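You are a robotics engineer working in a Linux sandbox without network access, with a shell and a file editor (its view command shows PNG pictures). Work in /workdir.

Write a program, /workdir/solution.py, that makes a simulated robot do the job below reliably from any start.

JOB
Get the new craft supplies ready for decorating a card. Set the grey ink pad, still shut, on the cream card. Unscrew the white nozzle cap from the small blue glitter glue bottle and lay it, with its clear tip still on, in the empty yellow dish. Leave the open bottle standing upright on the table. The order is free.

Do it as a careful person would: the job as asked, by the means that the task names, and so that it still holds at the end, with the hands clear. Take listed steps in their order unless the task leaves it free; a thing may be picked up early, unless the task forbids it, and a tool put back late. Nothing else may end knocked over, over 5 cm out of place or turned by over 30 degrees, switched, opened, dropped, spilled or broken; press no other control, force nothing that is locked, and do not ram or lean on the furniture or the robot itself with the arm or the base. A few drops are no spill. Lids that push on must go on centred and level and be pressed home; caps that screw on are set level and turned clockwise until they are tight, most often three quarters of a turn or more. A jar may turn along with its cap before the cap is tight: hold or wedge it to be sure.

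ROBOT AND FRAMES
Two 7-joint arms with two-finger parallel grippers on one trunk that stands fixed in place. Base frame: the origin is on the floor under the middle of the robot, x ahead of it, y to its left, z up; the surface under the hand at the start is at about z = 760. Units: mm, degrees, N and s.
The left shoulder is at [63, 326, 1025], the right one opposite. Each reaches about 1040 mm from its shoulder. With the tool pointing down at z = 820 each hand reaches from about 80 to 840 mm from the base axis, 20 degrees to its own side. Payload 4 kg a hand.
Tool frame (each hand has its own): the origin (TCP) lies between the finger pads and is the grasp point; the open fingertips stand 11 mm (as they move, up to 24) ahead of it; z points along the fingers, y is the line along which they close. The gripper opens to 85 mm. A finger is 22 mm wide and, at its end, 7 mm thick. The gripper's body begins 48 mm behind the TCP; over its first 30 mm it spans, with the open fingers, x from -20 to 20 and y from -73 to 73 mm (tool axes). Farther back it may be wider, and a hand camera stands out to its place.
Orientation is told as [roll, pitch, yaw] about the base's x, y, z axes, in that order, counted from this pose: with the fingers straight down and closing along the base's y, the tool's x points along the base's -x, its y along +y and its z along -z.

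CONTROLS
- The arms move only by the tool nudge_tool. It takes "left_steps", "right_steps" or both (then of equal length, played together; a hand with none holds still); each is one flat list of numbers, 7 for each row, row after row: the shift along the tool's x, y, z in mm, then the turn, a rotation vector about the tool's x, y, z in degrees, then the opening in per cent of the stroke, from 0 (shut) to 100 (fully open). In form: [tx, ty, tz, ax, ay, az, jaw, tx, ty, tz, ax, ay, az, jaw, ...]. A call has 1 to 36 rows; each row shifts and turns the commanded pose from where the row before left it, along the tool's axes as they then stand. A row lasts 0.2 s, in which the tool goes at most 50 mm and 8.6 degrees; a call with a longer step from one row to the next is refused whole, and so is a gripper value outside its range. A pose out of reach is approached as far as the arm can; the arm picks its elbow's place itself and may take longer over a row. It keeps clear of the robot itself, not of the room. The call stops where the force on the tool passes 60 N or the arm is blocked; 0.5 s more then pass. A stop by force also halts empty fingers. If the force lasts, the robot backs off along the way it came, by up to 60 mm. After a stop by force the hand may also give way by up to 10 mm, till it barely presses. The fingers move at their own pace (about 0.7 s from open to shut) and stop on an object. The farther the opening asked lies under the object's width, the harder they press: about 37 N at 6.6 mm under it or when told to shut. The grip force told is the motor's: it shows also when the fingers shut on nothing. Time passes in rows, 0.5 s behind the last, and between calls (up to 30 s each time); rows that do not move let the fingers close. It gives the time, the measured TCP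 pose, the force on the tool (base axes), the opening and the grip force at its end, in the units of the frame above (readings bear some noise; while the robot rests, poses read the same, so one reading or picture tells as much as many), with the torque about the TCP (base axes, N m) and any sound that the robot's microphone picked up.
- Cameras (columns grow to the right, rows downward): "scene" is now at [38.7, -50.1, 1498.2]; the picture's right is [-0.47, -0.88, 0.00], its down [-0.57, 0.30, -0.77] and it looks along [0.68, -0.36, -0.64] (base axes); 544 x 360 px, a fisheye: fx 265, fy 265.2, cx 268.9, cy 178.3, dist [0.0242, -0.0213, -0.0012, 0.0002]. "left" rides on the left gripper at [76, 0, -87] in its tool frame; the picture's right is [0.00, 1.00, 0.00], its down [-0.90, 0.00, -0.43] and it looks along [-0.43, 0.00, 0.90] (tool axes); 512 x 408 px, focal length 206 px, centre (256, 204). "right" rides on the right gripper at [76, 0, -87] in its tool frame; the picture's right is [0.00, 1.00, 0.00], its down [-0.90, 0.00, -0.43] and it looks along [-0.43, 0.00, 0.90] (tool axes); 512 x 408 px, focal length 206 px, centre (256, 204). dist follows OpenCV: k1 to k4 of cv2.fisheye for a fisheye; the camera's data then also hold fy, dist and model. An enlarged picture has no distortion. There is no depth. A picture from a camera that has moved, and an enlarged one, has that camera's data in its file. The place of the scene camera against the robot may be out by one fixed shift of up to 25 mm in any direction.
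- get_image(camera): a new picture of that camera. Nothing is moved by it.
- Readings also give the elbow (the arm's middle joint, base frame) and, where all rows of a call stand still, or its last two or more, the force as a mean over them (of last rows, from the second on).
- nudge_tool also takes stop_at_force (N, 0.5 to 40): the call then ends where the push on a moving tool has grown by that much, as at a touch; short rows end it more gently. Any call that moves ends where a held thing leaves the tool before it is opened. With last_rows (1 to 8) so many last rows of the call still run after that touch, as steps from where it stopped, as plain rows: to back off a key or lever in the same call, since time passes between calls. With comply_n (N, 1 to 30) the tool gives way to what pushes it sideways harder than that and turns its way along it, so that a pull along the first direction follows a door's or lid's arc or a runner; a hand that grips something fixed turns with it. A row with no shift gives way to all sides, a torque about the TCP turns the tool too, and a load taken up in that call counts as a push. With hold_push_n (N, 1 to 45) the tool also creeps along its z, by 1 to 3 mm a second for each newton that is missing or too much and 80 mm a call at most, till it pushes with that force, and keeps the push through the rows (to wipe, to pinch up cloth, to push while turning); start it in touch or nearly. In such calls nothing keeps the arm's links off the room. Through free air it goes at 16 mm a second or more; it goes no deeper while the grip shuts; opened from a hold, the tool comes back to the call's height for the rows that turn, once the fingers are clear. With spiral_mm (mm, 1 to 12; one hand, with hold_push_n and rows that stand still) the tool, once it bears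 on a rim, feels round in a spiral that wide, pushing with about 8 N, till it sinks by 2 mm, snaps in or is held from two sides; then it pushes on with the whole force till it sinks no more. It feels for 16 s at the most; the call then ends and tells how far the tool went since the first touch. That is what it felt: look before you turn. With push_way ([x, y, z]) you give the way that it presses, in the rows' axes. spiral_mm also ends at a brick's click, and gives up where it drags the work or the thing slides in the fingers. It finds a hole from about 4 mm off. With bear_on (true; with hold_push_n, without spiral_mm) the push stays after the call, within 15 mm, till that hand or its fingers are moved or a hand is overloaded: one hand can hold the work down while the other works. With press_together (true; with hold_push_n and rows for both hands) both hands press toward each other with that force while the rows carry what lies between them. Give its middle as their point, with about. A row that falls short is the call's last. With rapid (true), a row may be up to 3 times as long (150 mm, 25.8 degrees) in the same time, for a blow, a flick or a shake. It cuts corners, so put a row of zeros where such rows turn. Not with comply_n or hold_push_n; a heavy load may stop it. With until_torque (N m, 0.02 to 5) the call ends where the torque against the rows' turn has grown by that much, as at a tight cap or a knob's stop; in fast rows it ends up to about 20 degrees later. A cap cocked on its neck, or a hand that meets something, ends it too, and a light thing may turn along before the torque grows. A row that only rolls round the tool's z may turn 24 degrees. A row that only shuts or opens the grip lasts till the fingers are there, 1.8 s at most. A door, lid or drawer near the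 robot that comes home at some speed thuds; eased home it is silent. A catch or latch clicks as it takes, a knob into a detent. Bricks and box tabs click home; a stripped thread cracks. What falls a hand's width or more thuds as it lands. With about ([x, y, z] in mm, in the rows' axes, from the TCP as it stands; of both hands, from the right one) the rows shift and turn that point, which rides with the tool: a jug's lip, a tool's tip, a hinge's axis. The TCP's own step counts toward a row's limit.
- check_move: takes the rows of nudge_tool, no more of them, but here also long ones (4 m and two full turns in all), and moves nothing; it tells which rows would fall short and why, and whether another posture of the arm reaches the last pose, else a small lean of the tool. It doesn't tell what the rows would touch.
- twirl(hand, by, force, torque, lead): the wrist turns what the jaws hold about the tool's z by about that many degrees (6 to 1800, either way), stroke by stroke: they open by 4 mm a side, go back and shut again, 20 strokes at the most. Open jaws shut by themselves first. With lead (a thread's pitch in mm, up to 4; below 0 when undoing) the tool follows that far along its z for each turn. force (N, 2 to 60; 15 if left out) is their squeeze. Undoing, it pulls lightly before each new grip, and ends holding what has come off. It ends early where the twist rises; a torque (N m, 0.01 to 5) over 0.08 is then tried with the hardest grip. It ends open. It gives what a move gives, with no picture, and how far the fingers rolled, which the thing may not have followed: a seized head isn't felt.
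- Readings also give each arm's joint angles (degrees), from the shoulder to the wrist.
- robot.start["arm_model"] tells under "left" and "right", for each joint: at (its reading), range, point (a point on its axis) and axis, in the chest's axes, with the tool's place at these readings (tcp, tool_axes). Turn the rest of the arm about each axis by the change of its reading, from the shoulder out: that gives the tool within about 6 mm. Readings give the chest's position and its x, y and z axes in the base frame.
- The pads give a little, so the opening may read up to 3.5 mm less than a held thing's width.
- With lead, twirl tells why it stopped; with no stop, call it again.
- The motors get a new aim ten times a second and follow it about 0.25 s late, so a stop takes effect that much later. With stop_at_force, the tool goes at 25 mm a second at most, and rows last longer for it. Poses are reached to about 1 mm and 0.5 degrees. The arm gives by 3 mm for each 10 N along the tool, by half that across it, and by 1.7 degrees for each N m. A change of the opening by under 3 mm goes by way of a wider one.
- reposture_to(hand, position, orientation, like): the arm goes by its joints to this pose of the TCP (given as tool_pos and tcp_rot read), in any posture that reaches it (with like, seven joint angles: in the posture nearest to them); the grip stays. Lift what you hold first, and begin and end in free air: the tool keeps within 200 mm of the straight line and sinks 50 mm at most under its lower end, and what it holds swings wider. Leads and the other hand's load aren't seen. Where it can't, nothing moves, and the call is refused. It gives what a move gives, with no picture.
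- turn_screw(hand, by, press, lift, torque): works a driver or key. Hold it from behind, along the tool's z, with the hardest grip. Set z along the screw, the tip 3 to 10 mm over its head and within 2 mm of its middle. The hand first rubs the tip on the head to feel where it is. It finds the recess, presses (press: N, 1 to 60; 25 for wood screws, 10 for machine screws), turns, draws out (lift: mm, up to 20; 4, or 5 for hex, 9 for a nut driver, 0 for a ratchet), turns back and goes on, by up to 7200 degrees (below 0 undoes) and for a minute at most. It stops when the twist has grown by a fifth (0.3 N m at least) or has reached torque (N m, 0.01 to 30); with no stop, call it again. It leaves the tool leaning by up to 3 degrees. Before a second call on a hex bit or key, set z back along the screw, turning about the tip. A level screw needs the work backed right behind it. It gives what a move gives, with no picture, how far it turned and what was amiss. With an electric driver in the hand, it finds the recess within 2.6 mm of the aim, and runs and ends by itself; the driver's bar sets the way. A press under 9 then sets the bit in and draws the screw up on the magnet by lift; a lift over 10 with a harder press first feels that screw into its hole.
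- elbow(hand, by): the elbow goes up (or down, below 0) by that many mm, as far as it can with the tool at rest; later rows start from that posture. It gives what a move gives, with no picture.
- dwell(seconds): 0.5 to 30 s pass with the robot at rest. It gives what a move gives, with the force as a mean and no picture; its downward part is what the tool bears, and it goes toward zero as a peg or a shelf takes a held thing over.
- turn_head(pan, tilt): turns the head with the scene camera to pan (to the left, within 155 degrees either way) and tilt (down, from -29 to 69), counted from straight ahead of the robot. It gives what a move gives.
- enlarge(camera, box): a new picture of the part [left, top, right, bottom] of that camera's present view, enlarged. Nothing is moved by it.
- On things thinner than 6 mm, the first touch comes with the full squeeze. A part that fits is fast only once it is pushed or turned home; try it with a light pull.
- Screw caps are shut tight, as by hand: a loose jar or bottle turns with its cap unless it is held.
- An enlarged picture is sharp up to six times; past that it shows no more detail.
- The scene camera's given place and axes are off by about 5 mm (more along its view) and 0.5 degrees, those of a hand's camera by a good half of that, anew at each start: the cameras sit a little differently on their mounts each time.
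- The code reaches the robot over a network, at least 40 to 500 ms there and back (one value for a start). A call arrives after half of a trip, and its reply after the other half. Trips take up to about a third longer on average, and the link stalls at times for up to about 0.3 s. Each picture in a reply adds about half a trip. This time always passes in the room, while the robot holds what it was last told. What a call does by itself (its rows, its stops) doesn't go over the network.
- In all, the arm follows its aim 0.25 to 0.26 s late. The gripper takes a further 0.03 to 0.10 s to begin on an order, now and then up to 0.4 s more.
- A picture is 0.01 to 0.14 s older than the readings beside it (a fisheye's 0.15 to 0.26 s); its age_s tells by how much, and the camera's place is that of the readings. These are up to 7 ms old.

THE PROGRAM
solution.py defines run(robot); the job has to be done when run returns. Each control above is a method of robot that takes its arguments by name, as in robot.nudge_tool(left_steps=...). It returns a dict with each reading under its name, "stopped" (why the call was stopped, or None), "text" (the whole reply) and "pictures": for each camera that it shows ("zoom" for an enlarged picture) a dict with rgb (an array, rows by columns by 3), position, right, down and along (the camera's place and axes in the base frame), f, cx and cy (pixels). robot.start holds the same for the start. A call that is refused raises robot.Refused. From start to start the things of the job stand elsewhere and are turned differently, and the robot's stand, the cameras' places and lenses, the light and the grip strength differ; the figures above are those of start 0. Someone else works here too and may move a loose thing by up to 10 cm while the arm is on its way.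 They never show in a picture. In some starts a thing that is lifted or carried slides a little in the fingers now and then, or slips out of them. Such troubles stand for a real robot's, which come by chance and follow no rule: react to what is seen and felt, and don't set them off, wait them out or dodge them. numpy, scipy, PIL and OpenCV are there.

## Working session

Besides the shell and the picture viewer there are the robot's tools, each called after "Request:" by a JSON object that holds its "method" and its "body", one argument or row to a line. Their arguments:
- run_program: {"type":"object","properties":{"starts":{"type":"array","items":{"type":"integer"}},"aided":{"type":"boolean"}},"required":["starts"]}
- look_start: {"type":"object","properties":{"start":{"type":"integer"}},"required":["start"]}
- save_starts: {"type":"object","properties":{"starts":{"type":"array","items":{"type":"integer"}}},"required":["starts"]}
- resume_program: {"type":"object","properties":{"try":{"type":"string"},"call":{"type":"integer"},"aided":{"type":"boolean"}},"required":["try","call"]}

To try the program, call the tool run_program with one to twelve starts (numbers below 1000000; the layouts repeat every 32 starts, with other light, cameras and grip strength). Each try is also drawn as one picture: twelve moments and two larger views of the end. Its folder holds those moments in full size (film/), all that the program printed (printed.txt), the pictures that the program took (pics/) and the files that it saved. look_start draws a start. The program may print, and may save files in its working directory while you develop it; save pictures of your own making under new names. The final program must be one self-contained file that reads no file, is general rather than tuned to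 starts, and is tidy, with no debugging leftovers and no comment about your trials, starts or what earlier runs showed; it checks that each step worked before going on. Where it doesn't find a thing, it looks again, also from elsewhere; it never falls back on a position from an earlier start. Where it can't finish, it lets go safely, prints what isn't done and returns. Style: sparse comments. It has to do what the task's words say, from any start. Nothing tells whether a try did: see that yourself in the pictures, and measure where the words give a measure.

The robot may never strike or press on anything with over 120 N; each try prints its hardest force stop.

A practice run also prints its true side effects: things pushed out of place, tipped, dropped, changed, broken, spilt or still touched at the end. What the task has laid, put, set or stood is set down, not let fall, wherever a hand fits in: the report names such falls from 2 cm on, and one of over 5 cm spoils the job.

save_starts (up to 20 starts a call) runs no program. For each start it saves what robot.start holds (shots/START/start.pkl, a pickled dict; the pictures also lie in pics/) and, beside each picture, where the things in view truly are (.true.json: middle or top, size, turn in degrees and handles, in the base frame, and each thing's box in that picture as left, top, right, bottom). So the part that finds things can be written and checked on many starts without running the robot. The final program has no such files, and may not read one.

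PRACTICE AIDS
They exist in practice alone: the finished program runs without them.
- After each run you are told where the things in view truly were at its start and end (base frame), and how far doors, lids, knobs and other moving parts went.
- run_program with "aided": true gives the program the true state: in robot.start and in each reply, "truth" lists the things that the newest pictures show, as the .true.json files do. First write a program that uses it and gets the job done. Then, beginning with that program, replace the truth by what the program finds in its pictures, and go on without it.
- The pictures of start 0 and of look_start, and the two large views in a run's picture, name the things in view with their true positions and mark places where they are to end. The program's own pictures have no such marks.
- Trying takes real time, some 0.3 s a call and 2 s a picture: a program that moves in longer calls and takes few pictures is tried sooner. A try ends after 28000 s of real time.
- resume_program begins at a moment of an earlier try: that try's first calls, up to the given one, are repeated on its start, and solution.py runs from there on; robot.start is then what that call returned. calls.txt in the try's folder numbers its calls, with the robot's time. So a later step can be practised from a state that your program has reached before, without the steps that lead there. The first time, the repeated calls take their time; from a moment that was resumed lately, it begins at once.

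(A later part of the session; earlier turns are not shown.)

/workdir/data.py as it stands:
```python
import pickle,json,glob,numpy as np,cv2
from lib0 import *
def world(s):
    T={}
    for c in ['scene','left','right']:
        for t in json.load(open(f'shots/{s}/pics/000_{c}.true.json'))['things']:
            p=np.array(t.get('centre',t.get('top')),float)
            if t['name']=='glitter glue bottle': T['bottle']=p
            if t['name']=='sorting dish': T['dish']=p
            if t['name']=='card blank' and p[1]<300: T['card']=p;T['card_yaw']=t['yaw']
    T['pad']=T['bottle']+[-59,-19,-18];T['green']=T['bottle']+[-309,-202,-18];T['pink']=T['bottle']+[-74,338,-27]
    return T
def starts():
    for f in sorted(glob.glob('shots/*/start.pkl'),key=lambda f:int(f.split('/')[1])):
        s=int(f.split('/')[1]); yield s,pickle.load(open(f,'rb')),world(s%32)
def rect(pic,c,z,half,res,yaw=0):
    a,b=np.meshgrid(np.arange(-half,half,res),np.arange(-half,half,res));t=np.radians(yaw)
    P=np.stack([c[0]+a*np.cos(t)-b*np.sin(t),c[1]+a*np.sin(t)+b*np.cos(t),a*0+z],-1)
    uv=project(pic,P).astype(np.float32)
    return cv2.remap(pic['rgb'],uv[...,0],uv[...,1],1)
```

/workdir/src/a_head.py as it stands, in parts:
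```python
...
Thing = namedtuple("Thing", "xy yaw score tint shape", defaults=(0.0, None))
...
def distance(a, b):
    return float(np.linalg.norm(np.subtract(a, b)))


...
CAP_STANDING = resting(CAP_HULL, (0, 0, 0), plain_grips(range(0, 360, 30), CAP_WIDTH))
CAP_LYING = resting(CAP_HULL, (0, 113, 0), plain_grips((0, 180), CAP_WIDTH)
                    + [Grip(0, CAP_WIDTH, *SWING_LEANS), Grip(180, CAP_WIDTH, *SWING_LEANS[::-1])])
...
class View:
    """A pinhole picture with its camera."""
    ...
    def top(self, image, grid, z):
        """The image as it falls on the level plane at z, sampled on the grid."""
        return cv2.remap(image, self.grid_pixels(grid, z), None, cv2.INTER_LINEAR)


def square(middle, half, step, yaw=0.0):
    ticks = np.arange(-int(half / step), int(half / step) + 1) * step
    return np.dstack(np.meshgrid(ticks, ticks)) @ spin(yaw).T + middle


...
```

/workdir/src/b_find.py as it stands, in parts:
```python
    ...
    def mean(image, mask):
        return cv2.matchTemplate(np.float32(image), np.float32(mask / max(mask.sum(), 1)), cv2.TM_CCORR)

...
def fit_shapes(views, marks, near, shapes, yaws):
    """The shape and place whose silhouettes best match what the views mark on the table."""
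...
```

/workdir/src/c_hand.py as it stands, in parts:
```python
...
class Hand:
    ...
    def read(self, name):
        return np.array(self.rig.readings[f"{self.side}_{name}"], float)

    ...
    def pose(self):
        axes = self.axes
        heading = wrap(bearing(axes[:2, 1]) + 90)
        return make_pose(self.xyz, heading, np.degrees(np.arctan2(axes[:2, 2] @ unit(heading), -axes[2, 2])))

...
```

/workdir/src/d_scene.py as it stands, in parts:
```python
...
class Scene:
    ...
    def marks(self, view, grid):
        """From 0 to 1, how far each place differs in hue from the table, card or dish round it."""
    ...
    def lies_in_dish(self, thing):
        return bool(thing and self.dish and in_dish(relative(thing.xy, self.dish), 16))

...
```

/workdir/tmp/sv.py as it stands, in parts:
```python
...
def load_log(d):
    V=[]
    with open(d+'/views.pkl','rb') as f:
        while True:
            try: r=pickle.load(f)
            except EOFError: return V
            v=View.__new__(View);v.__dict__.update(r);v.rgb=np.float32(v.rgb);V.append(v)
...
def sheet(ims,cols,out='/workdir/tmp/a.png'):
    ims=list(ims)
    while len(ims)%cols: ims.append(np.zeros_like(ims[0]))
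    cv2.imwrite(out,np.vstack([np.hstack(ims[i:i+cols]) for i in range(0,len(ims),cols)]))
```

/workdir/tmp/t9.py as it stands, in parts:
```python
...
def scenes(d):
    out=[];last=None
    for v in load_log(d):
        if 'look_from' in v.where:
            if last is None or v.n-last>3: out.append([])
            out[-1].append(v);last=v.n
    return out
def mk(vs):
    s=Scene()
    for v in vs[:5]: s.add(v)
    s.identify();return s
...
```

```bash
cd /workdir && grep -nE "SCENE|SETBACK|FIT|STOP the held|nozzle cap" runs/016_start38/dev.txt | cut -c1-260 | head -70
```

```text
10:10 survey>look_from>look l [nozzle cap [739, 2, 819] y-32.0 t0]
15:SCENE pad=('682.5,-17.5', 252, 2.38, -0.002) card=('552.0,-102.0', 72, 4.15, -0.001) dish=('414.0,-2.0', 0, 1.97, 0.083) bottle=('741.2,1.6', 0, 2.08, 0.0) cap=None tipped_pad=None capped=True views=5
43:SCENE pad=('551.5,-103.8', 252, 3.28, 0.002) card=('552.0,-102.0', 72, 4.09, 0.0) dish=('414.0,-2.0', 0, 2.01, 0.085) bottle=('741.2,1.2', 0, 2.21, 0.0) cap=None tipped_pad=None capped=True views=5
57:55 open_bottle r t108.2 p 667.4,-1.7,789.4 r 0.0,70.0,-169.8 F 0.2,-0.3,-0.4 T 0.0 w 23.6 g 41.0 J [28, 67, -18, 107, -30, -71, 19] [glitter glue bottle [678, 0, 790] y-31.0 t0] [nozzle cap [678, 0, 821] y-31.0 t0] [tip cap [678, 0, 829] y-31.0 t0]
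65:63 open_bottle>unscrew l t118.0 p 681.1,-3.0,876.8 r 0.0,0.0,-169.9 F 0.1,-0.3,-0.1 T -0.01 w 40.2 g 0.1 J [25, 69, -20, 20, 18, 91, -42] | R 667.7,-2.5,786.7 F 0.5,0.2,-0.3 [nozzle cap [680, -1, 819] y-32.0 t0] [tip cap [680, -1, 827] y-32.0 t0]
83:81 open_bottle>unscrew>pull_cap l t145.3 p 680.9,0.4,837.7 r -0.1,-0.1,-125.1 F -1.0,1.0,-6.5 T 0.02 w 18.5 g 40.7 J [25, 69, -12, 28, 12, 84, -86] | R 669.2,-1.9,790.7 F 1.7,-1.3,7.1 [glitter glue bottle [681, 0, 792] y-32.0 t0] [tip cap [681, 0, 833] y148
112:110 open_bottle>unscrew>pull_cap l t190.3 p 680.9,-0.9,842.5 r 0.1,0.2,-125.1 F 0.7,-0.3,-0.6 T -0.04 w 18.3 g 41.4 J [26, 69, -11, 27, 10, 85, -86] | R 667.6,-2.3,786.5 F 0.2,-0.6,-0.2 [tip cap [680, -2, 838] y57.0 t0] [nozzle cap [680, -2, 830] y57.0 t0]
113:111 open_bottle>unscrew>pull_cap l t191.9 p 680.8,0.1,845.6 r 0.1,0.2,-125.1 F 0.0,-1.1,0.4 T 0.01 w 18.3 g 41.2 J [26, 68, -11, 27, 10, 85, -86] | R 667.6,-2.3,786.5 F 0.7,0.1,-1.3 [tip cap [680, -1, 841] y57.0 t0] [nozzle cap [680, -1, 833] y57.0 t0]
114:112 open_bottle>unscrew>pull_cap l t193.5 p 680.9,-0.6,848.7 r 0.1,0.2,-125.1 F -0.2,0.4,-0.5 T 0.0 w 18.3 g 40.5 J [26, 68, -11, 26, 10, 86, -86] | R 667.6,-2.3,786.5 F 0.0,-0.2,0.1 [tip cap [680, -2, 844] y57.0 t0] [nozzle cap [680, -2, 836] y57.0 t0]
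115:113 open_bottle>unscrew>pull_cap l t195.0 p 681.7,-0.5,852.1 r 0.1,0.2,-125.1 F -0.1,-0.8,-0.7 T 0.0 w 18.3 g 40.8 J [26, 68, -11, 26, 10, 86, -85] | R 667.6,-2.3,786.5 F 0.6,-0.2,0.1 [tip cap [681, -2, 848] y57.0 t0] [nozzle cap [681, -2, 839] y57.0 t0]
116:114 open_bottle>unscrew>pull_cap l t196.6 p 681.5,0.3,855.2 r 0.1,0.2,-125.1 F -0.4,0.5,-0.1 T 0.01 w 18.3 g 40.5 J [26, 68, -11, 26, 10, 86, -85] | R 667.6,-2.3,786.5 F -0.6,-0.1,0.1 [tip cap [680, -1, 851] y57.0 t0] [nozzle cap [680, -1, 842] y57.0 t0]
118:116 open_bottle>part_hands l t200.0 p 669.9,58.9,855.0 r 0.1,0.1,-125.1 F -0.3,-0.3,0.3 T 0.0 w 17.8 g 10.4 J [20, 60, -13, 44, 12, 77, -84] [tip cap [669, 57, 852] y55.0 t0] [nozzle cap [669, 57, 844] y55.0 t0]
124:122 lay_cap>deliver>carry l t216.6 p 378.1,18.3,824.9 r -0.1,0.0,160.2 F 0.5,0.6,-0.1 T 0.03 w 17.8 g 8.3 J [26, 38, -27, 104, 24, 44, -46] [tip cap [377, 19, 828] y-20.0 t0] [nozzle cap [377, 19, 819] y-20.0 t0]
125:123 lay_cap>deliver>carry l t217.3 p 366.4,13.5,824.8 r -0.1,0.0,160.2 F -0.6,0.6,-0.2 T -0.05 w 17.8 g 8.6 J [28, 38, -27, 104, 24, 44, -48] [tip cap [365, 14, 828] y-20.0 t0] [nozzle cap [365, 14, 819] y-20.0 t0]
127:125 lay_cap>deliver>carry l t219.3 p 413.6,-1.3,817.4 r -0.1,-0.2,159.7 F -0.6,0.1,-0.5 T 0.0 w 17.8 g 9.2 J [26, 42, -26, 96, 24, 48, -43] [tip cap [412, -1, 820] y-20.0 t0] [nozzle cap [412, -1, 812] y-20.0 t0]
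129:127 lay_cap>deliver>set_down>feel l t222.6 p 415.0,-0.9,788.1 r 0.3,0.2,159.7 F 0.0,0.4,-0.1 T -0.01 w 17.8 g 8.8 J [27, 45, -25, 97, 25, 43, -44] STOP in row 13 (left hand): the force on the tool changed by as much as  [tip cap [413, 0, 791] y-20.0 t0] [n
130:128 lay_cap>deliver>set_down>grip l t223.6 p 414.1,-1.4,788.5 r 0.3,0.2,159.7 F 0.0,-0.2,-0.1 T 0.0 w 34.3 g 0.0 J [27, 45, -25, 97, 25, 43, -44] [tip cap [413, 0, 784] y-21.0 t0] [nozzle cap [413, 0, 775] y-21.0 t0]
150:FIT 3 near 408.0,-4.0 -> 414.0,0.0 10 0.52 [3]
151:FIT 3 near 414.0,0.0 -> 412.0,3.0 110 0.5 [4]
152:SCENE pad=('551.8,-103.8', 252, 3.23, -0.002) card=('552.0,-102.0', 72, 4.14, -0.0) dish=('414.0,-2.0', 0, 1.94, 0.081) bottle=('684.1,0.6', 0, 1.22, 0.0) cap=('412.0,3.0', 110, 0.5, 0.0) tipped_pad=None capped=False views=5
156:FIT 1 near 412.0,3.0 -> 414.0,-4.0 113 0.67 [4]
162:FIT 1 near 414.0,-4.0 -> 412.0,0.0 113 0.7 [4]
165:158 tip_back>put_aside>carry l t279.6 p 462.2,105.6,816.2 r 0.2,-25.2,155.1 F -0.2,0.4,0.0 T 0.02 w 18.4 g 10.2 J [0, 77, -79, 71, 57, 102, -45] [tip cap [459, 107, 803] y61.0 t86] [nozzle cap [452, 110, 803] y61.0 t85]
166:159 tip_back>put_aside>set_down>feel l t282.6 p 463.9,107.2,786.6 r -0.2,-24.9,155.2 F 0.1,0.5,0.9 T 0.01 w 18.4 g 10.7 J [0, 80, -78, 72, 59, 100, -45] STOP in row 12 (left hand): the force on the tool changed by as much as  [tip cap [461, 108, 774] y60.0
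167:160 tip_back>put_aside>set_down>grip l t283.6 p 464.0,106.0,786.6 r -0.2,-24.9,155.2 F -1.0,-0.6,0.9 T -0.02 w 34.6 g 0.1 J [0, 80, -78, 72, 59, 100, -45] [nozzle cap [459, 109, 769] y91.0 t113] [tip cap [466, 106, 766] y91.0 t113]
188:FIT 3 near 456.0,108.0 -> 458.0,110.0 340 0.76 [4]
189:FIT 3 near 458.0,110.0 -> 458.0,110.0 340 0.75 [4]
190:SCENE pad=('551.8,-103.8', 251, 3.26, -0.0) card=('552.0,-102.0', 72, 4.07, -0.0) dish=('414.0,-2.0', 0, 1.97, 0.083) bottle=('684.7,-1.5', 0, 1.53, 0.0) cap=('458.0,110.0', 340, 0.75, 0.0) tipped_pad=None capped=False views=5
194:FIT 1 near 458.0,110.0 -> 457.0,109.0 337 0.9 [4]
199:FIT 1 near 457.0,109.0 -> 456.0,110.0 337 0.93 [4]
202:190 tip_back>put_aside>carry l t335.0 p 462.6,108.2,811.1 r 0.0,44.1,155.2 F -1.0,0.9,-0.1 T -0.01 w 18.5 g 7.5 J [44, 41, 16, 145, 4, -48, -15] [nozzle cap [478, 101, 802] y21.0 t43] [tip cap [483, 98, 808] y21.0 t43]
203:SETBACK the left hand did not get there: out of reach
204:191 tip_back>put_aside>set_down>feel l t337.7 p 462.1,107.1,784.9 r 0.1,44.0,155.2 F 0.0,-1.0,0.6 T 0.01 w 18.5 g 7.0 J [42, 46, 14, 145, 2, -54, -14] STOP in row 11 (left hand): the force on the tool changed by as much as  [nozzle cap [477, 100, 776] y21.
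205:192 tip_back>put_aside>set_down>grip l t338.8 p 462.1,107.1,784.9 r 0.1,44.0,155.2 F 0.3,0.8,0.1 T 0.04 w 34.8 g 0.1 J [42, 46, 14, 145, 2, -54, -14] [nozzle cap [486, 100, 769] y94.0 t94] [tip cap [494, 99, 768] y94.0 t94]
207:SETBACK the left hand did not get there: out of reach
229:FIT 3 near 484.0,100.0 -> 484.0,101.0 350 0.7 [4]
230:FIT 3 near 484.0,101.0 -> 484.0,101.0 350 0.7 [4]
231:SCENE pad=('551.8,-103.8', 252, 3.18, 0.001) card=('552.0,-102.0', 72, 4.09, -0.0) dish=('414.0,-2.0', 0, 1.96, 0.085) bottle=('684.3,-0.4', 0, 1.41, 0.0) cap=('484.0,101.0', 350, 0.7, 0.0) tipped_pad=None capped=False views=5
235:FIT 1 near 484.0,101.0 -> 485.0,100.0 353 0.87 [4]
240:FIT 1 near 485.0,100.0 -> 484.0,100.0 350 0.46 [4]
244:225 tip_back>put_aside>carry l t397.1 p 454.6,105.2,817.7 r 0.2,12.0,154.8 F 0.3,-0.7,-0.2 T -0.01 w 19.1 g 11.9 J [10, 35, -28, 115, 40, 27, -42] [nozzle cap [460, 103, 799] y75.0 t93] [tip cap [467, 99, 799] y75.0 t93]
245:226 tip_back>put_aside>set_down>feel l t400.1 p 454.0,105.6,787.4 r -0.1,12.3,154.8 F -0.2,1.2,0.5 T -0.01 w 19.1 g 11.8 J [15, 38, -22, 117, 45, 21, -47] STOP in row 12 (left hand): the force on the tool changed by as much as  [nozzle cap [459, 103, 769] 
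246:227 tip_back>put_aside>set_down>grip l t401.1 p 453.9,105.7,787.3 r -0.1,12.3,154.8 F -0.4,0.6,-0.6 T -0.01 w 35.3 g 0.0 J [15, 38, -22, 117, 45, 21, -47] [nozzle cap [463, 101, 769] y123.0 t113] [tip cap [469, 98, 766] y122.0 t113]
266:FIT 3 near 456.0,104.0 -> 463.0,102.0 330 0.73 [4]
267:FIT 3 near 463.0,102.0 -> 462.0,102.0 330 0.74 [4]
268:SCENE pad=('551.5,-103.8', 252, 3.28, -0.001) card=('552.0,-102.0', 72, 4.12, -0.001) dish=('414.0,-2.0', 0, 1.94, 0.082) bottle=('683.3,0.6', 0, 1.32, 0.0) cap=('462.0,102.0', 330, 0.74, 0.0) tipped_pad=None capped=False views=5
272:FIT 1 near 462.0,102.0 -> 461.0,102.0 333 0.91 [4]
278:FIT 1 near 461.0,102.0 -> 459.0,103.0 336 0.92 [4]
281:257 tip_back>put_aside>carry l t450.3 p 464.3,102.0,819.5 r -0.2,44.9,155.1 F -0.5,0.7,-0.2 T 0.03 w 18.9 g 12.1 J [59, 43, 36, 145, 16, -49, -32] [nozzle cap [480, 95, 811] y-8.0 t43] [tip cap [486, 93, 817] y-8.0 t43]
282:SETBACK the left hand did not get there: out of reach
283:258 tip_back>put_aside>set_down>feel l t453.5 p 465.2,101.7,784.8 r -0.1,44.8,155.1 F 0.0,-0.1,1.6 T 0.04 w 18.9 g 11.9 J [56, 51, 32, 145, 12, -56, -31] STOP in row 13 (left hand): the force on the tool changed by as much as  [nozzle cap [481, 94, 777] y-
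284:259 tip_back>put_aside>set_down>grip l t454.5 p 465.1,101.7,784.7 r -0.1,44.8,155.1 F 0.7,-0.1,1.0 T 0.02 w 35.1 g 0.1 J [56, 51, 32, 145, 12, -56, -31] [nozzle cap [493, 85, 769] y115.0 t113] [tip cap [499, 81, 766] y115.0 t113]
286:SETBACK the left hand did not get there: out of reach
308:FIT 3 near 488.0,88.0 -> 492.0,86.0 330 0.73 [4]
309:FIT 3 near 492.0,86.0 -> 492.0,86.0 330 0.74 [4]
310:SCENE pad=('551.8,-103.8', 252, 3.27, -0.003) card=('552.0,-102.0', 72, 4.1, -0.0) dish=('414.0,-2.0', 0, 2.0, 0.085) bottle=('684.2,-0.6', 0, 1.34, 0.0) cap=('492.0,86.0', 330, 0.74, 0.0) tipped_pad=None capped=False views=5
314:FIT 1 near 492.0,86.0 -> 491.0,86.0 327 0.78 [4]
319:FIT 1 near 491.0,86.0 -> 491.0,86.0 327 0.68 [4]
322:291 tip_back>put_aside>carry l t514.9 p 447.4,106.2,816.6 r -0.2,0.1,154.9 F -0.5,0.2,0.5 T 0.0 w 18.9 g 12.1 J [9, 40, -32, 104, 30, 45, -32] [nozzle cap [450, 105, 800] y131.0 t112] [tip cap [457, 102, 797] y131.0 t112]
323:292 tip_back>put_aside>set_down>feel l t517.9 p 444.3,109.2,785.3 r -0.2,-0.1,154.9 F -0.4,0.3,-0.5 T -0.02 w 18.4 g 11.3 J [10, 43, -29, 106, 32, 40, -33] STOP in row 12 (left hand): the force on the tool changed by as much as  [nozzle cap [446, 108, 769]
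344:FIT 3 near 444.0,108.0 -> 445.0,108.0 340 0.76 [4]
345:FIT 3 near 445.0,108.0 -> 445.0,108.0 340 0.77 [4]
346:SCENE pad=('551.8,-103.8', 252, 3.23, -0.0) card=('552.0,-102.0', 72, 4.06, -0.0) dish=('414.0,-2.0', 0, 1.94, 0.083) bottle=('682.8,1.0', 0, 1.35, 0.0) cap=('445.0,108.0', 340, 0.77, 0.0) tipped_pad=None capped=False views=5
350:FIT 1 near 445.0,108.0 -> 445.0,108.0 337 0.92 [4]
354:FIT 1 near 445.0,108.0 -> 443.0,109.0 337 0.93 [4]
358:322 tip_back>put_aside>carry l t565.4 p 447.5,106.1,816.6 r 0.2,40.8,155.5 F -0.5,0.8,1.2 T 0.03 w 18.5 g 8.4 J [61, 41, 38, 145, 21, -43, -36] [nozzle cap [462, 100, 807] y-18.0 t46] [tip cap [467, 97, 813] y-18.0 t46]
359:SETBACK the left hand did not get there: out of reach
360:323 tip_back>put_aside>set_down>feel l t568.4 p 447.7,106.3,785.4 r 0.2,40.8,155.5 F -0.7,0.5,0.3 T -0.06 w 18.5 g 8.5 J [53, 46, 26, 145, 11, -49, -26] STOP in row 13 (left hand): the force on the tool changed by as much as  [nozzle cap [462, 100, 776] y-
361:324 tip_back>put_aside>set_down>grip l t569.4 p 447.7,106.3,785.4 r 0.3,40.8,155.5 F 0.2,-0.1,0.2 T -0.01 w 34.7 g 0.0 J [53, 46, 26, 145, 11, -49, -26] [nozzle cap [475, 96, 769] y-179.0 t113] [tip cap [482, 92, 766] y-179.0 t113]
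363:SETBACK the left hand did not get there: out of reach
```

View /workdir/runs/016_start38/film.png

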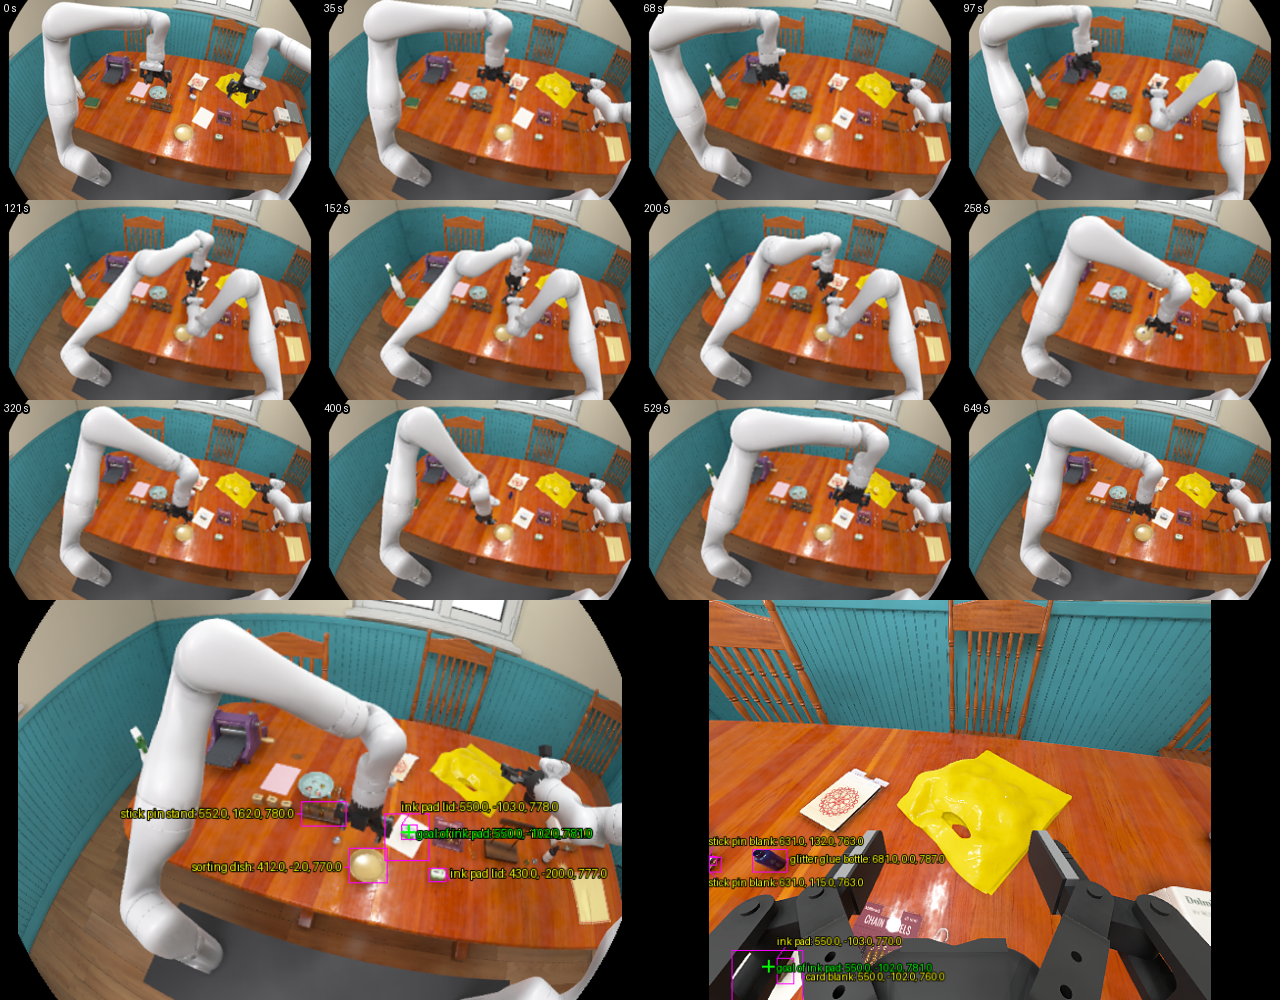

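```bash
cd /workdir && cat tmp/t9.py tmp/t10.py; grep -h "FIT 3" runs/016_start{7,23,29,33,56}/dev.txt; grep -hE "FIT 3|SCENE" runs/015_*/dev.txt | cut -c1-250
```

```text
exec(open('/workdir/tmp/sv.py').read())
def scenes(d):
    out=[];last=None
    for v in load_log(d):
        if 'look_from' in v.where:
            if last is None or v.n-last>3: out.append([])
            out[-1].append(v);last=v.n
    return out
def mk(vs):
    s=Scene()
    for v in vs[:5]: s.add(v)
    s.identify();return s
if __name__=='__main__':
  ims=[]
  for d in sys.argv[1:]:
    S=scenes(d);a,b=mk(S[0]),mk(S[-1])
    diff=b.marked-cv2.dilate(a.marked,disc(1))
    known=[t for t in b.pads+[b.bottle] if t]
    P=[(MAP[at],diff[at]) for at in peaks(diff,8,9) if all(distance(MAP[at],t.xy)>28 for t in known)][:3]
    print(d[5:],'dish',b.dish.xy,[(tuple(int(x) for x in p),round(float(s),2),round(fit_shapes(b.views,b.marks,p,[CAP_STANDING],[0]).score,2)) for p,s in P])
    im=np.dstack([b.clutter*0,a.marked*255,b.marked*255])
    ims.append(cv2.resize(np.uint8(im).transpose(1,0,2)[::-1,::-1][30:,20:-20],None,fx=2,fy=2,interpolation=cv2.INTER_NEAREST))
  sheet(ims[:6],3)
exec(open('/workdir/tmp/t9.py').read().split("if __name__")[0])
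ims=[]
for d,p in (('runs/015_start26',(396,164)),('runs/015_start27',(405,169)),('runs/015_start27',(391,-34))):
    b=mk(scenes(d)[-1]);a=mk(scenes(d)[0]);p=np.array(p,float)
    print(lookup(b.marked,p),lookup(a.marked,p),b.novelties(a,p),[(t.xy,round(t.score,2),round(t.tint,3)) for t in b.seen['card']])
    r1=[];r2=[]
    for v in b.views:
        g=square(p,84,1.0);m=b.marks(v,g)[34:-34,34:-34];rgb=v.top(v.rgb,g,760)[34:-34,34:-34]
        a=cv2.resize(np.uint8(rgb[...,::-1]),None,fx=2,fy=2);c=cv2.resize(np.uint8(np.dstack([m*255]*3)),None,fx=2,fy=2)
        r1.append(a[30:-30]);r2.append(c[30:-30])
    ims+=r1+r2
sheet(ims,5)
FIT 3 near 312.0,-60.0 -> 316.0,-55.0 10 0.62 [3]
FIT 3 near 316.0,-55.0 -> 316.0,-55.0 20 0.61 [3]
FIT 3 near 380.0,44.0 -> 383.0,43.0 0 0.68 [3]
FIT 3 near 383.0,43.0 -> 382.0,43.0 10 0.68 [3]
FIT 3 near 380.0,-80.0 -> 387.0,-77.0 10 0.73 [3]
FIT 3 near 387.0,-77.0 -> 387.0,-77.0 0 0.72 [3]
FIT 3 near 340.0,252.0 -> 345.0,245.0 20 0.71 [3]
FIT 3 near 345.0,245.0 -> 345.0,246.0 10 0.71 [3]
SCENE pad=('682.0,33.5', 253, 2.23, 0.008) card=('442.0,58.0', 120, 3.38, -0.001) dish=('394.0,166.0', 0, 2.67, 0.093) bottle=('740.7,53.0', 0, 2.12, 0.0) cap=None tipped_pad=None capped=True views=5
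SCENE pad=('578.8,74.5', 276, 3.01, 0.009) card=('442.0,58.0', 120, 3.35, 0.001) dish=('394.0,166.0', 0, 2.66, 0.095) bottle=('740.2,52.8', 0, 2.19, 0.0) cap=None tipped_pad=None capped=True views=5
FIT 3 near 516.0,-20.0 -> 518.0,-20.0 70 0.79 [1]
FIT 3 near 518.0,-20.0 -> 518.0,-20.0 70 0.79 [1]
SCENE pad=None card=('442.0,58.0', 120, 3.39, -0.001) dish=('394.0,166.0', 0, 2.75, 0.093) bottle=('740.9,52.9', 0, 2.18, 0.0) cap=None tipped_pad=('518.0,-20.0', 70, 0.79, 0.0) capped=True views=5
FIT 3 near 516.0,-16.0 -> 522.0,-20.0 70 0.73 [0]
FIT 3 near 522.0,-20.0 -> 521.0,-20.0 70 0.74 [0]
SCENE pad=None card=('442.0,58.0', 120, 3.37, -0.0) dish=('394.0,166.0', 0, 2.66, 0.095) bottle=('740.8,52.5', 0, 2.19, 0.0) cap=None tipped_pad=('521.0,-20.0', 70, 0.74, 0.0) capped=True views=5
FIT 3 near 512.0,-20.0 -> 517.0,-17.0 70 0.8 [1]
FIT 3 near 517.0,-17.0 -> 516.0,-17.0 70 0.8 [1]
SCENE pad=None card=('442.0,58.0', 120, 3.39, -0.001) dish=('394.0,166.0', 0, 2.42, 0.103) bottle=('740.4,52.9', 0, 2.15, 0.0) cap=None tipped_pad=('516.0,-17.0', 70, 0.8, 0.0) capped=True views=5
SCENE pad=('516.0,-20.0', 247, 3.95, 0.008) card=('442.0,58.0', 120, 3.39, -0.001) dish=('394.0,166.0', 0, 2.62, 0.094) bottle=('740.9,52.8', 0, 2.23, 0.0) cap=None tipped_pad=None capped=True views=5
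SCENE pad=('441.8,56.0', 248, 3.02, 0.011) card=('442.0,58.0', 120, 3.31, 0.0) dish=('394.0,166.0', 0, 2.59, 0.094) bottle=('741.2,52.2', 0, 2.15, 0.0) cap=None tipped_pad=None capped=True views=5
SCENE pad=('441.5,55.8', 248, 2.95, 0.009) card=('442.0,58.0', 120, 3.35, -0.0) dish=('394.0,166.0', 0, 2.33, 0.099) bottle=('706.0,52.1', 0, 2.26, 0.0) cap=None tipped_pad=None capped=True views=5
FIT 3 near 624.0,92.0 -> 626.0,91.0 160 0.75 [4]
FIT 3 near 626.0,91.0 -> 626.0,91.0 160 0.75 [4]
SCENE pad=('441.8,56.2', 248, 3.12, 0.01) card=('442.0,58.0', 120, 3.35, 0.0) dish=('394.0,166.0', 0, 2.57, 0.094) bottle=('689.8,51.3', 0, 1.51, 0.0) cap=('626.0,91.0', 160, 0.75, 0.0) tipped_pad=None capped=False views=5
FIT 3 near 456.0,40.0 -> 459.0,51.0 280 0.34 [4]
FIT 3 near 459.0,51.0 -> 459.0,50.0 280 0.34 [4]
SCENE pad=('441.8,56.0', 248, 3.01, 0.009) card=('442.0,58.0', 120, 3.35, -0.0) dish=('394.0,166.0', 0, 2.53, 0.091) bottle=('689.2,52.7', 0, 1.49, 0.0) cap=None tipped_pad=None capped=False views=5
FIT 3 near 456.0,40.0 -> 459.0,53.0 280 0.38 [4]
FIT 3 near 459.0,53.0 -> 459.0,52.0 280 0.37 [4]
SCENE pad=('441.8,56.0', 248, 3.01, 0.01) card=('442.0,58.0', 120, 3.3, -0.0) dish=('394.0,166.0', 0, 2.59, 0.09) bottle=('688.2,52.8', 0, 1.52, 0.0) cap=None tipped_pad=None capped=False views=5
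SCENE pad=('629.5,32.5', 252, 2.28, -0.039) card=('390.0,-34.0', 42, 2.81, -0.011) dish=('400.0,170.0', 0, 2.71, 0.043) bottle=('687.9,50.7', 0, 1.14, 0.0) cap=None tipped_pad=None capped=True views=5
SCENE pad=('566.0,52.2', 275, 3.14, -0.044) card=('390.0,-34.0', 42, 2.5, -0.002) dish=('400.0,170.0', 0, 2.62, 0.042) bottle=('687.8,50.0', 0, 1.18, 0.0) cap=None tipped_pad=None capped=True views=5
SCENE pad=('566.2,51.8', 245, 3.18, -0.042) card=('390.0,-34.0', 42, 2.52, -0.001) dish=('400.0,168.0', 0, 2.69, 0.041) bottle=('687.7,50.7', 0, 1.19, 0.0) cap=None tipped_pad=None capped=True views=5
SCENE pad=('390.0,-35.2', 244, 4.75, -0.043) card=None dish=('400.0,170.0', 0, 6.05, 0.042) bottle=('687.8,50.8', 0, 2.99, 0.0) cap=None tipped_pad=None capped=True views=13
FIT 3 near 616.0,92.0 -> 617.0,94.0 150 0.75 [4]
FIT 3 near 617.0,94.0 -> 617.0,94.0 150 0.76 [4]
SCENE pad=('389.8,-35.5', 244, 5.31, -0.039) card=None dish=('400.0,170.0', 0, 5.99, 0.039) bottle=('688.4,50.3', 0, 2.44, 0.0) cap=('617.0,94.0', 150, 0.76, 0.0) tipped_pad=None capped=False views=13
FIT 3 near 396.0,-64.0 -> 406.0,-50.0 80 0.32 [4]
FIT 3 near 406.0,-50.0 -> 406.0,-43.0 80 0.39 [4]
SCENE pad=('389.0,-35.0', 244, 5.51, -0.045) card=None dish=('400.0,170.0', 0, 5.83, 0.036) bottle=('689.9,50.4', 0, 2.96, 0.0) cap=None tipped_pad=None capped=False views=13
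FIT 3 near 396.0,-72.0 -> 387.0,-63.0 130 0.23 [4]
FIT 3 near 387.0,-63.0 -> 400.0,-49.0 340 0.28 [4]
SCENE pad=('389.5,-35.2', 244, 5.37, -0.042) card=None dish=('400.0,170.0', 0, 5.83, 0.036) bottle=('688.4,50.5', 0, 2.43, 0.0) cap=None tipped_pad=None capped=False views=13
```

```bash
cd /workdir && cat tmp/sv.py && cat > tmp/t11.py <<'E'
exec(open('/workdir/tmp/t9.py').read().split("if __name__")[0])
ims=[]
for d in sys.argv[1:]:
    L=load_log(d); R=[v for v in L if 'look_round' in v.where][:3]
    S=[s for s in scenes(d) if s[-1].n<R[0].n][-1]
    b=mk(S); p=b.dish.xy
    print(d,[ (round(t.score,2),t.yaw) for sh,y in ((CAP_STANDING,[0]),(CAP_LYING,range(0,360,10))) for t in [fit_shapes(R,b.marks,p,[sh],y)]])
    r=[]
    for v in R:
        g=square(p,84,1.0);m=b.marks(v,g)[54:-54,54:-54];g=square(p,30,1/3)
        rgb=v.top(v.rgb,g,760)
        r+=[np.uint8(rgb[...,::-1]),cv2.resize(np.uint8(np.dstack([m*255]*3)),rgb.shape[:2])]
    ims+=r
sheet(ims,6)
E
python tmp/t11.py runs/016_start{38,7,23,29,33}
```

```text
import sys;sys.path.insert(0,'/workdir')
from data import *
import glob,os,json,time
exec(''.join(open(f).read() for f in sorted(glob.glob('/workdir/src/[a-d]_*.py'))))
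np.set_printoptions(precision=1,suppress=True,linewidth=200)
def load_views(d):
    V=[]
    for r in pickle.load(open(d+'/views.pkl','rb')):
        v=View.__new__(View);v.__dict__.update(r);v.rgb=np.float32(v.rgb);V.append(v)
    return V
RUNS=sorted(glob.glob('/workdir/runs/010_*'),key=lambda d:int(d.split('start')[1]))
def num(d): return int(d.split('start')[1])
def load_log(d):
    V=[]
    with open(d+'/views.pkl','rb') as f:
        while True:
            try: r=pickle.load(f)
            except EOFError: return V
            v=View.__new__(View);v.__dict__.update(r);v.rgb=np.float32(v.rgb);V.append(v)
def crop(v,P,half,size=256):
    u=v.pixels(np.array(P,float));h=half*v.f/((np.array(P)-v.eye)@v.axes[2])
    g=np.linspace(-h,h,size);x,y=np.meshgrid(g+u[0],g+u[1])
    return np.uint8(np.clip(cv2.remap(v.rgb,np.float32(x),np.float32(y),cv2.INTER_CUBIC),0,255))[...,::-1]
def sheet(ims,cols,out='/workdir/tmp/a.png'):
    ims=list(ims)
    while len(ims)%cols: ims.append(np.zeros_like(ims[0]))
    cv2.imwrite(out,np.vstack([np.hstack(ims[i:i+cols]) for i in range(0,len(ims),cols)]))
runs/016_start38 [(0.5, 0), (0.51, 110)]
runs/016_start7 [(0.6, 0), (0.57, 120)]
runs/016_start23 [(0.67, 0), (0.63, 130)]
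runs/016_start29 [(0.71, 0), (0.68, 120)]
runs/016_start33 [(0.72, 0), (0.66, 120)]
```

View /workdir/tmp/a.png

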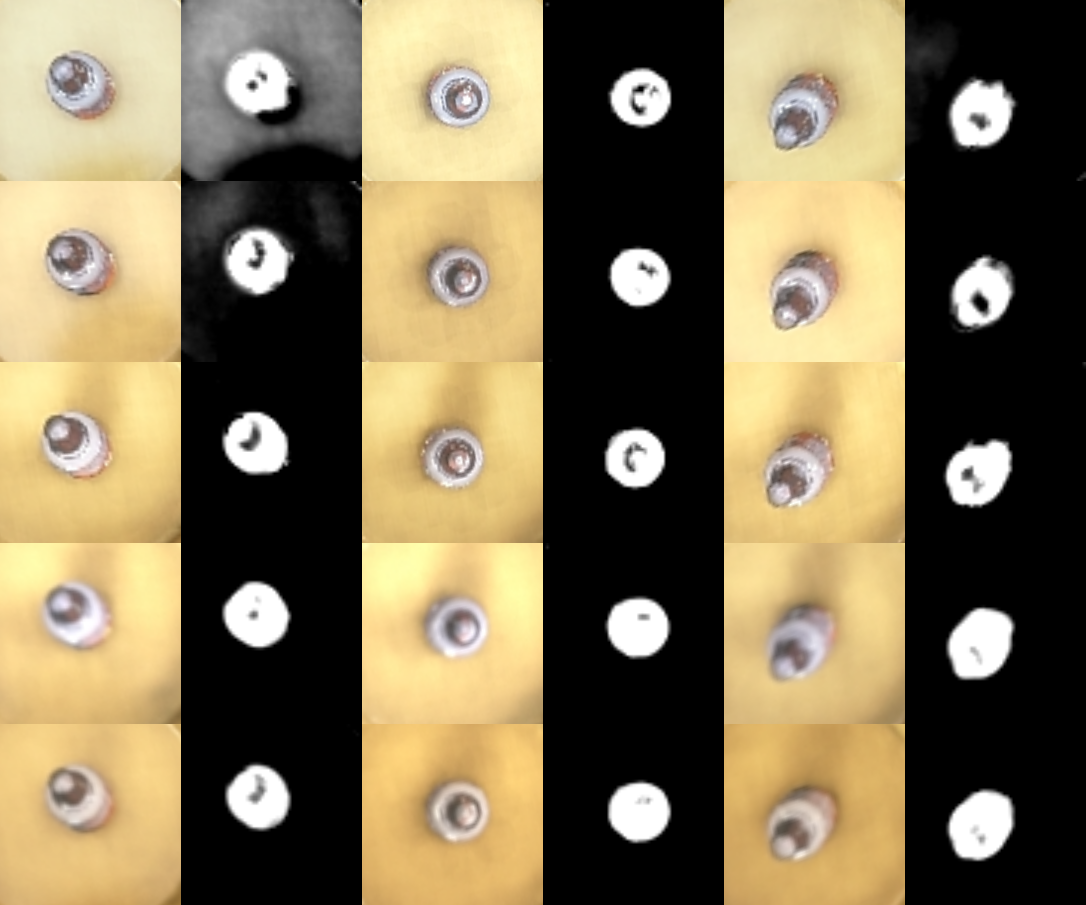

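```bash
cd /workdir && cat > tmp/t12.py <<'E'
exec(open('/workdir/tmp/t9.py').read().split("if __name__")[0])
ims=[];DATA=[]
for d in sys.argv[1:]:
    L=load_log(d); A=[v for v in L if 'look_round' in v.where]
    for i in range(0,len(A)-2,3):
        R=A[i:i+3]
        T=[t for v in R for t in (v.truth or []) if t['name']=='nozzle cap']
        if not T: continue
        c=np.array(T[-1]['centre'][:2],float)
        if distance(np.mean([v.pose[:2] for v in R],0)+(47,0),c)>40: continue
        S=[s for s in scenes(d) if s[-1].n<R[0].n][-1]
        DATA.append((d,[v.__dict__ for v in R],[v.__dict__ for v in S],c,T[-1].get('tilt')))
pickle.dump(DATA,open('/workdir/tmp/caps.pkl','wb'));print(len(DATA))
E
python tmp/t12.py runs/016_* runs/015_*
cat > tmp/t13.py <<'E'
exec(open('/workdir/tmp/t9.py').read().split("if __name__")[0])
def V(r):
    v=View.__new__(View);v.__dict__.update(r);return v
ims=[]
for d,R,S,c,tilt in pickle.load(open('/workdir/tmp/caps.pkl','rb')):
    R=[V(r) for r in R];b=mk([V(r) for r in S])
    out=[]
    for lift in (0,4*b.lies_in_dish(Thing(c,0,0))):
        out.append([round(fit_shapes(R,b.marks,c,[sh._replace(points=sh.points+(0,0,lift))],y).score,2) for sh,y in ((CAP_STANDING,[0]),(CAP_LYING,range(0,360,10)))])
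    print(d[5:],c,tilt,out)
    if tilt>20:
      for v in R:
        g=square(c,84,1.0);m=b.marks(v,g)[54:-54,54:-54];g=square(c,30,1/3)
        rgb=v.top(v.rgb,g,760)
        ims+=[np.uint8(rgb[...,::-1]),cv2.resize(np.uint8(np.dstack([m*255]*3)),rgb.shape[:2])]
sheet(ims[:30],6)
E
python tmp/t13.py
```

```text
14
016_start23 [382.  42.] 0 [[0.67, 0.63], [0.78, 0.62]]
016_start29 [386. -77.] 0 [[0.72, 0.67], [0.83, 0.69]]
016_start33 [344. 246.] 0 [[0.71, 0.66], [0.82, 0.67]]
016_start38 [413.   0.] 0 [[0.5, 0.51], [0.62, 0.53]]
016_start38 [459. 109.] 113 [[0.62, 0.76], [0.62, 0.76]]
016_start38 [486. 100.] 94 [[0.61, 0.7], [0.61, 0.7]]
016_start38 [463. 101.] 113 [[0.6, 0.74], [0.6, 0.74]]
016_start38 [493.  85.] 113 [[0.61, 0.74], [0.61, 0.74]]
016_start38 [446. 108.] 113 [[0.63, 0.77], [0.63, 0.77]]
016_start38 [475.  96.] 113 [[0.61, 0.74], [0.61, 0.74]]
016_start38 [475.  96.] 113 [[0.62, 0.77], [0.62, 0.77]]
016_start7 [314. -55.] 1 [[0.61, 0.58], [0.7, 0.59]]
015_start26 [618.  93.] 113 [[0.58, 0.78], [0.58, 0.78]]
015_start27 [611.  98.] 113 [[0.61, 0.8], [0.61, 0.8]]
```

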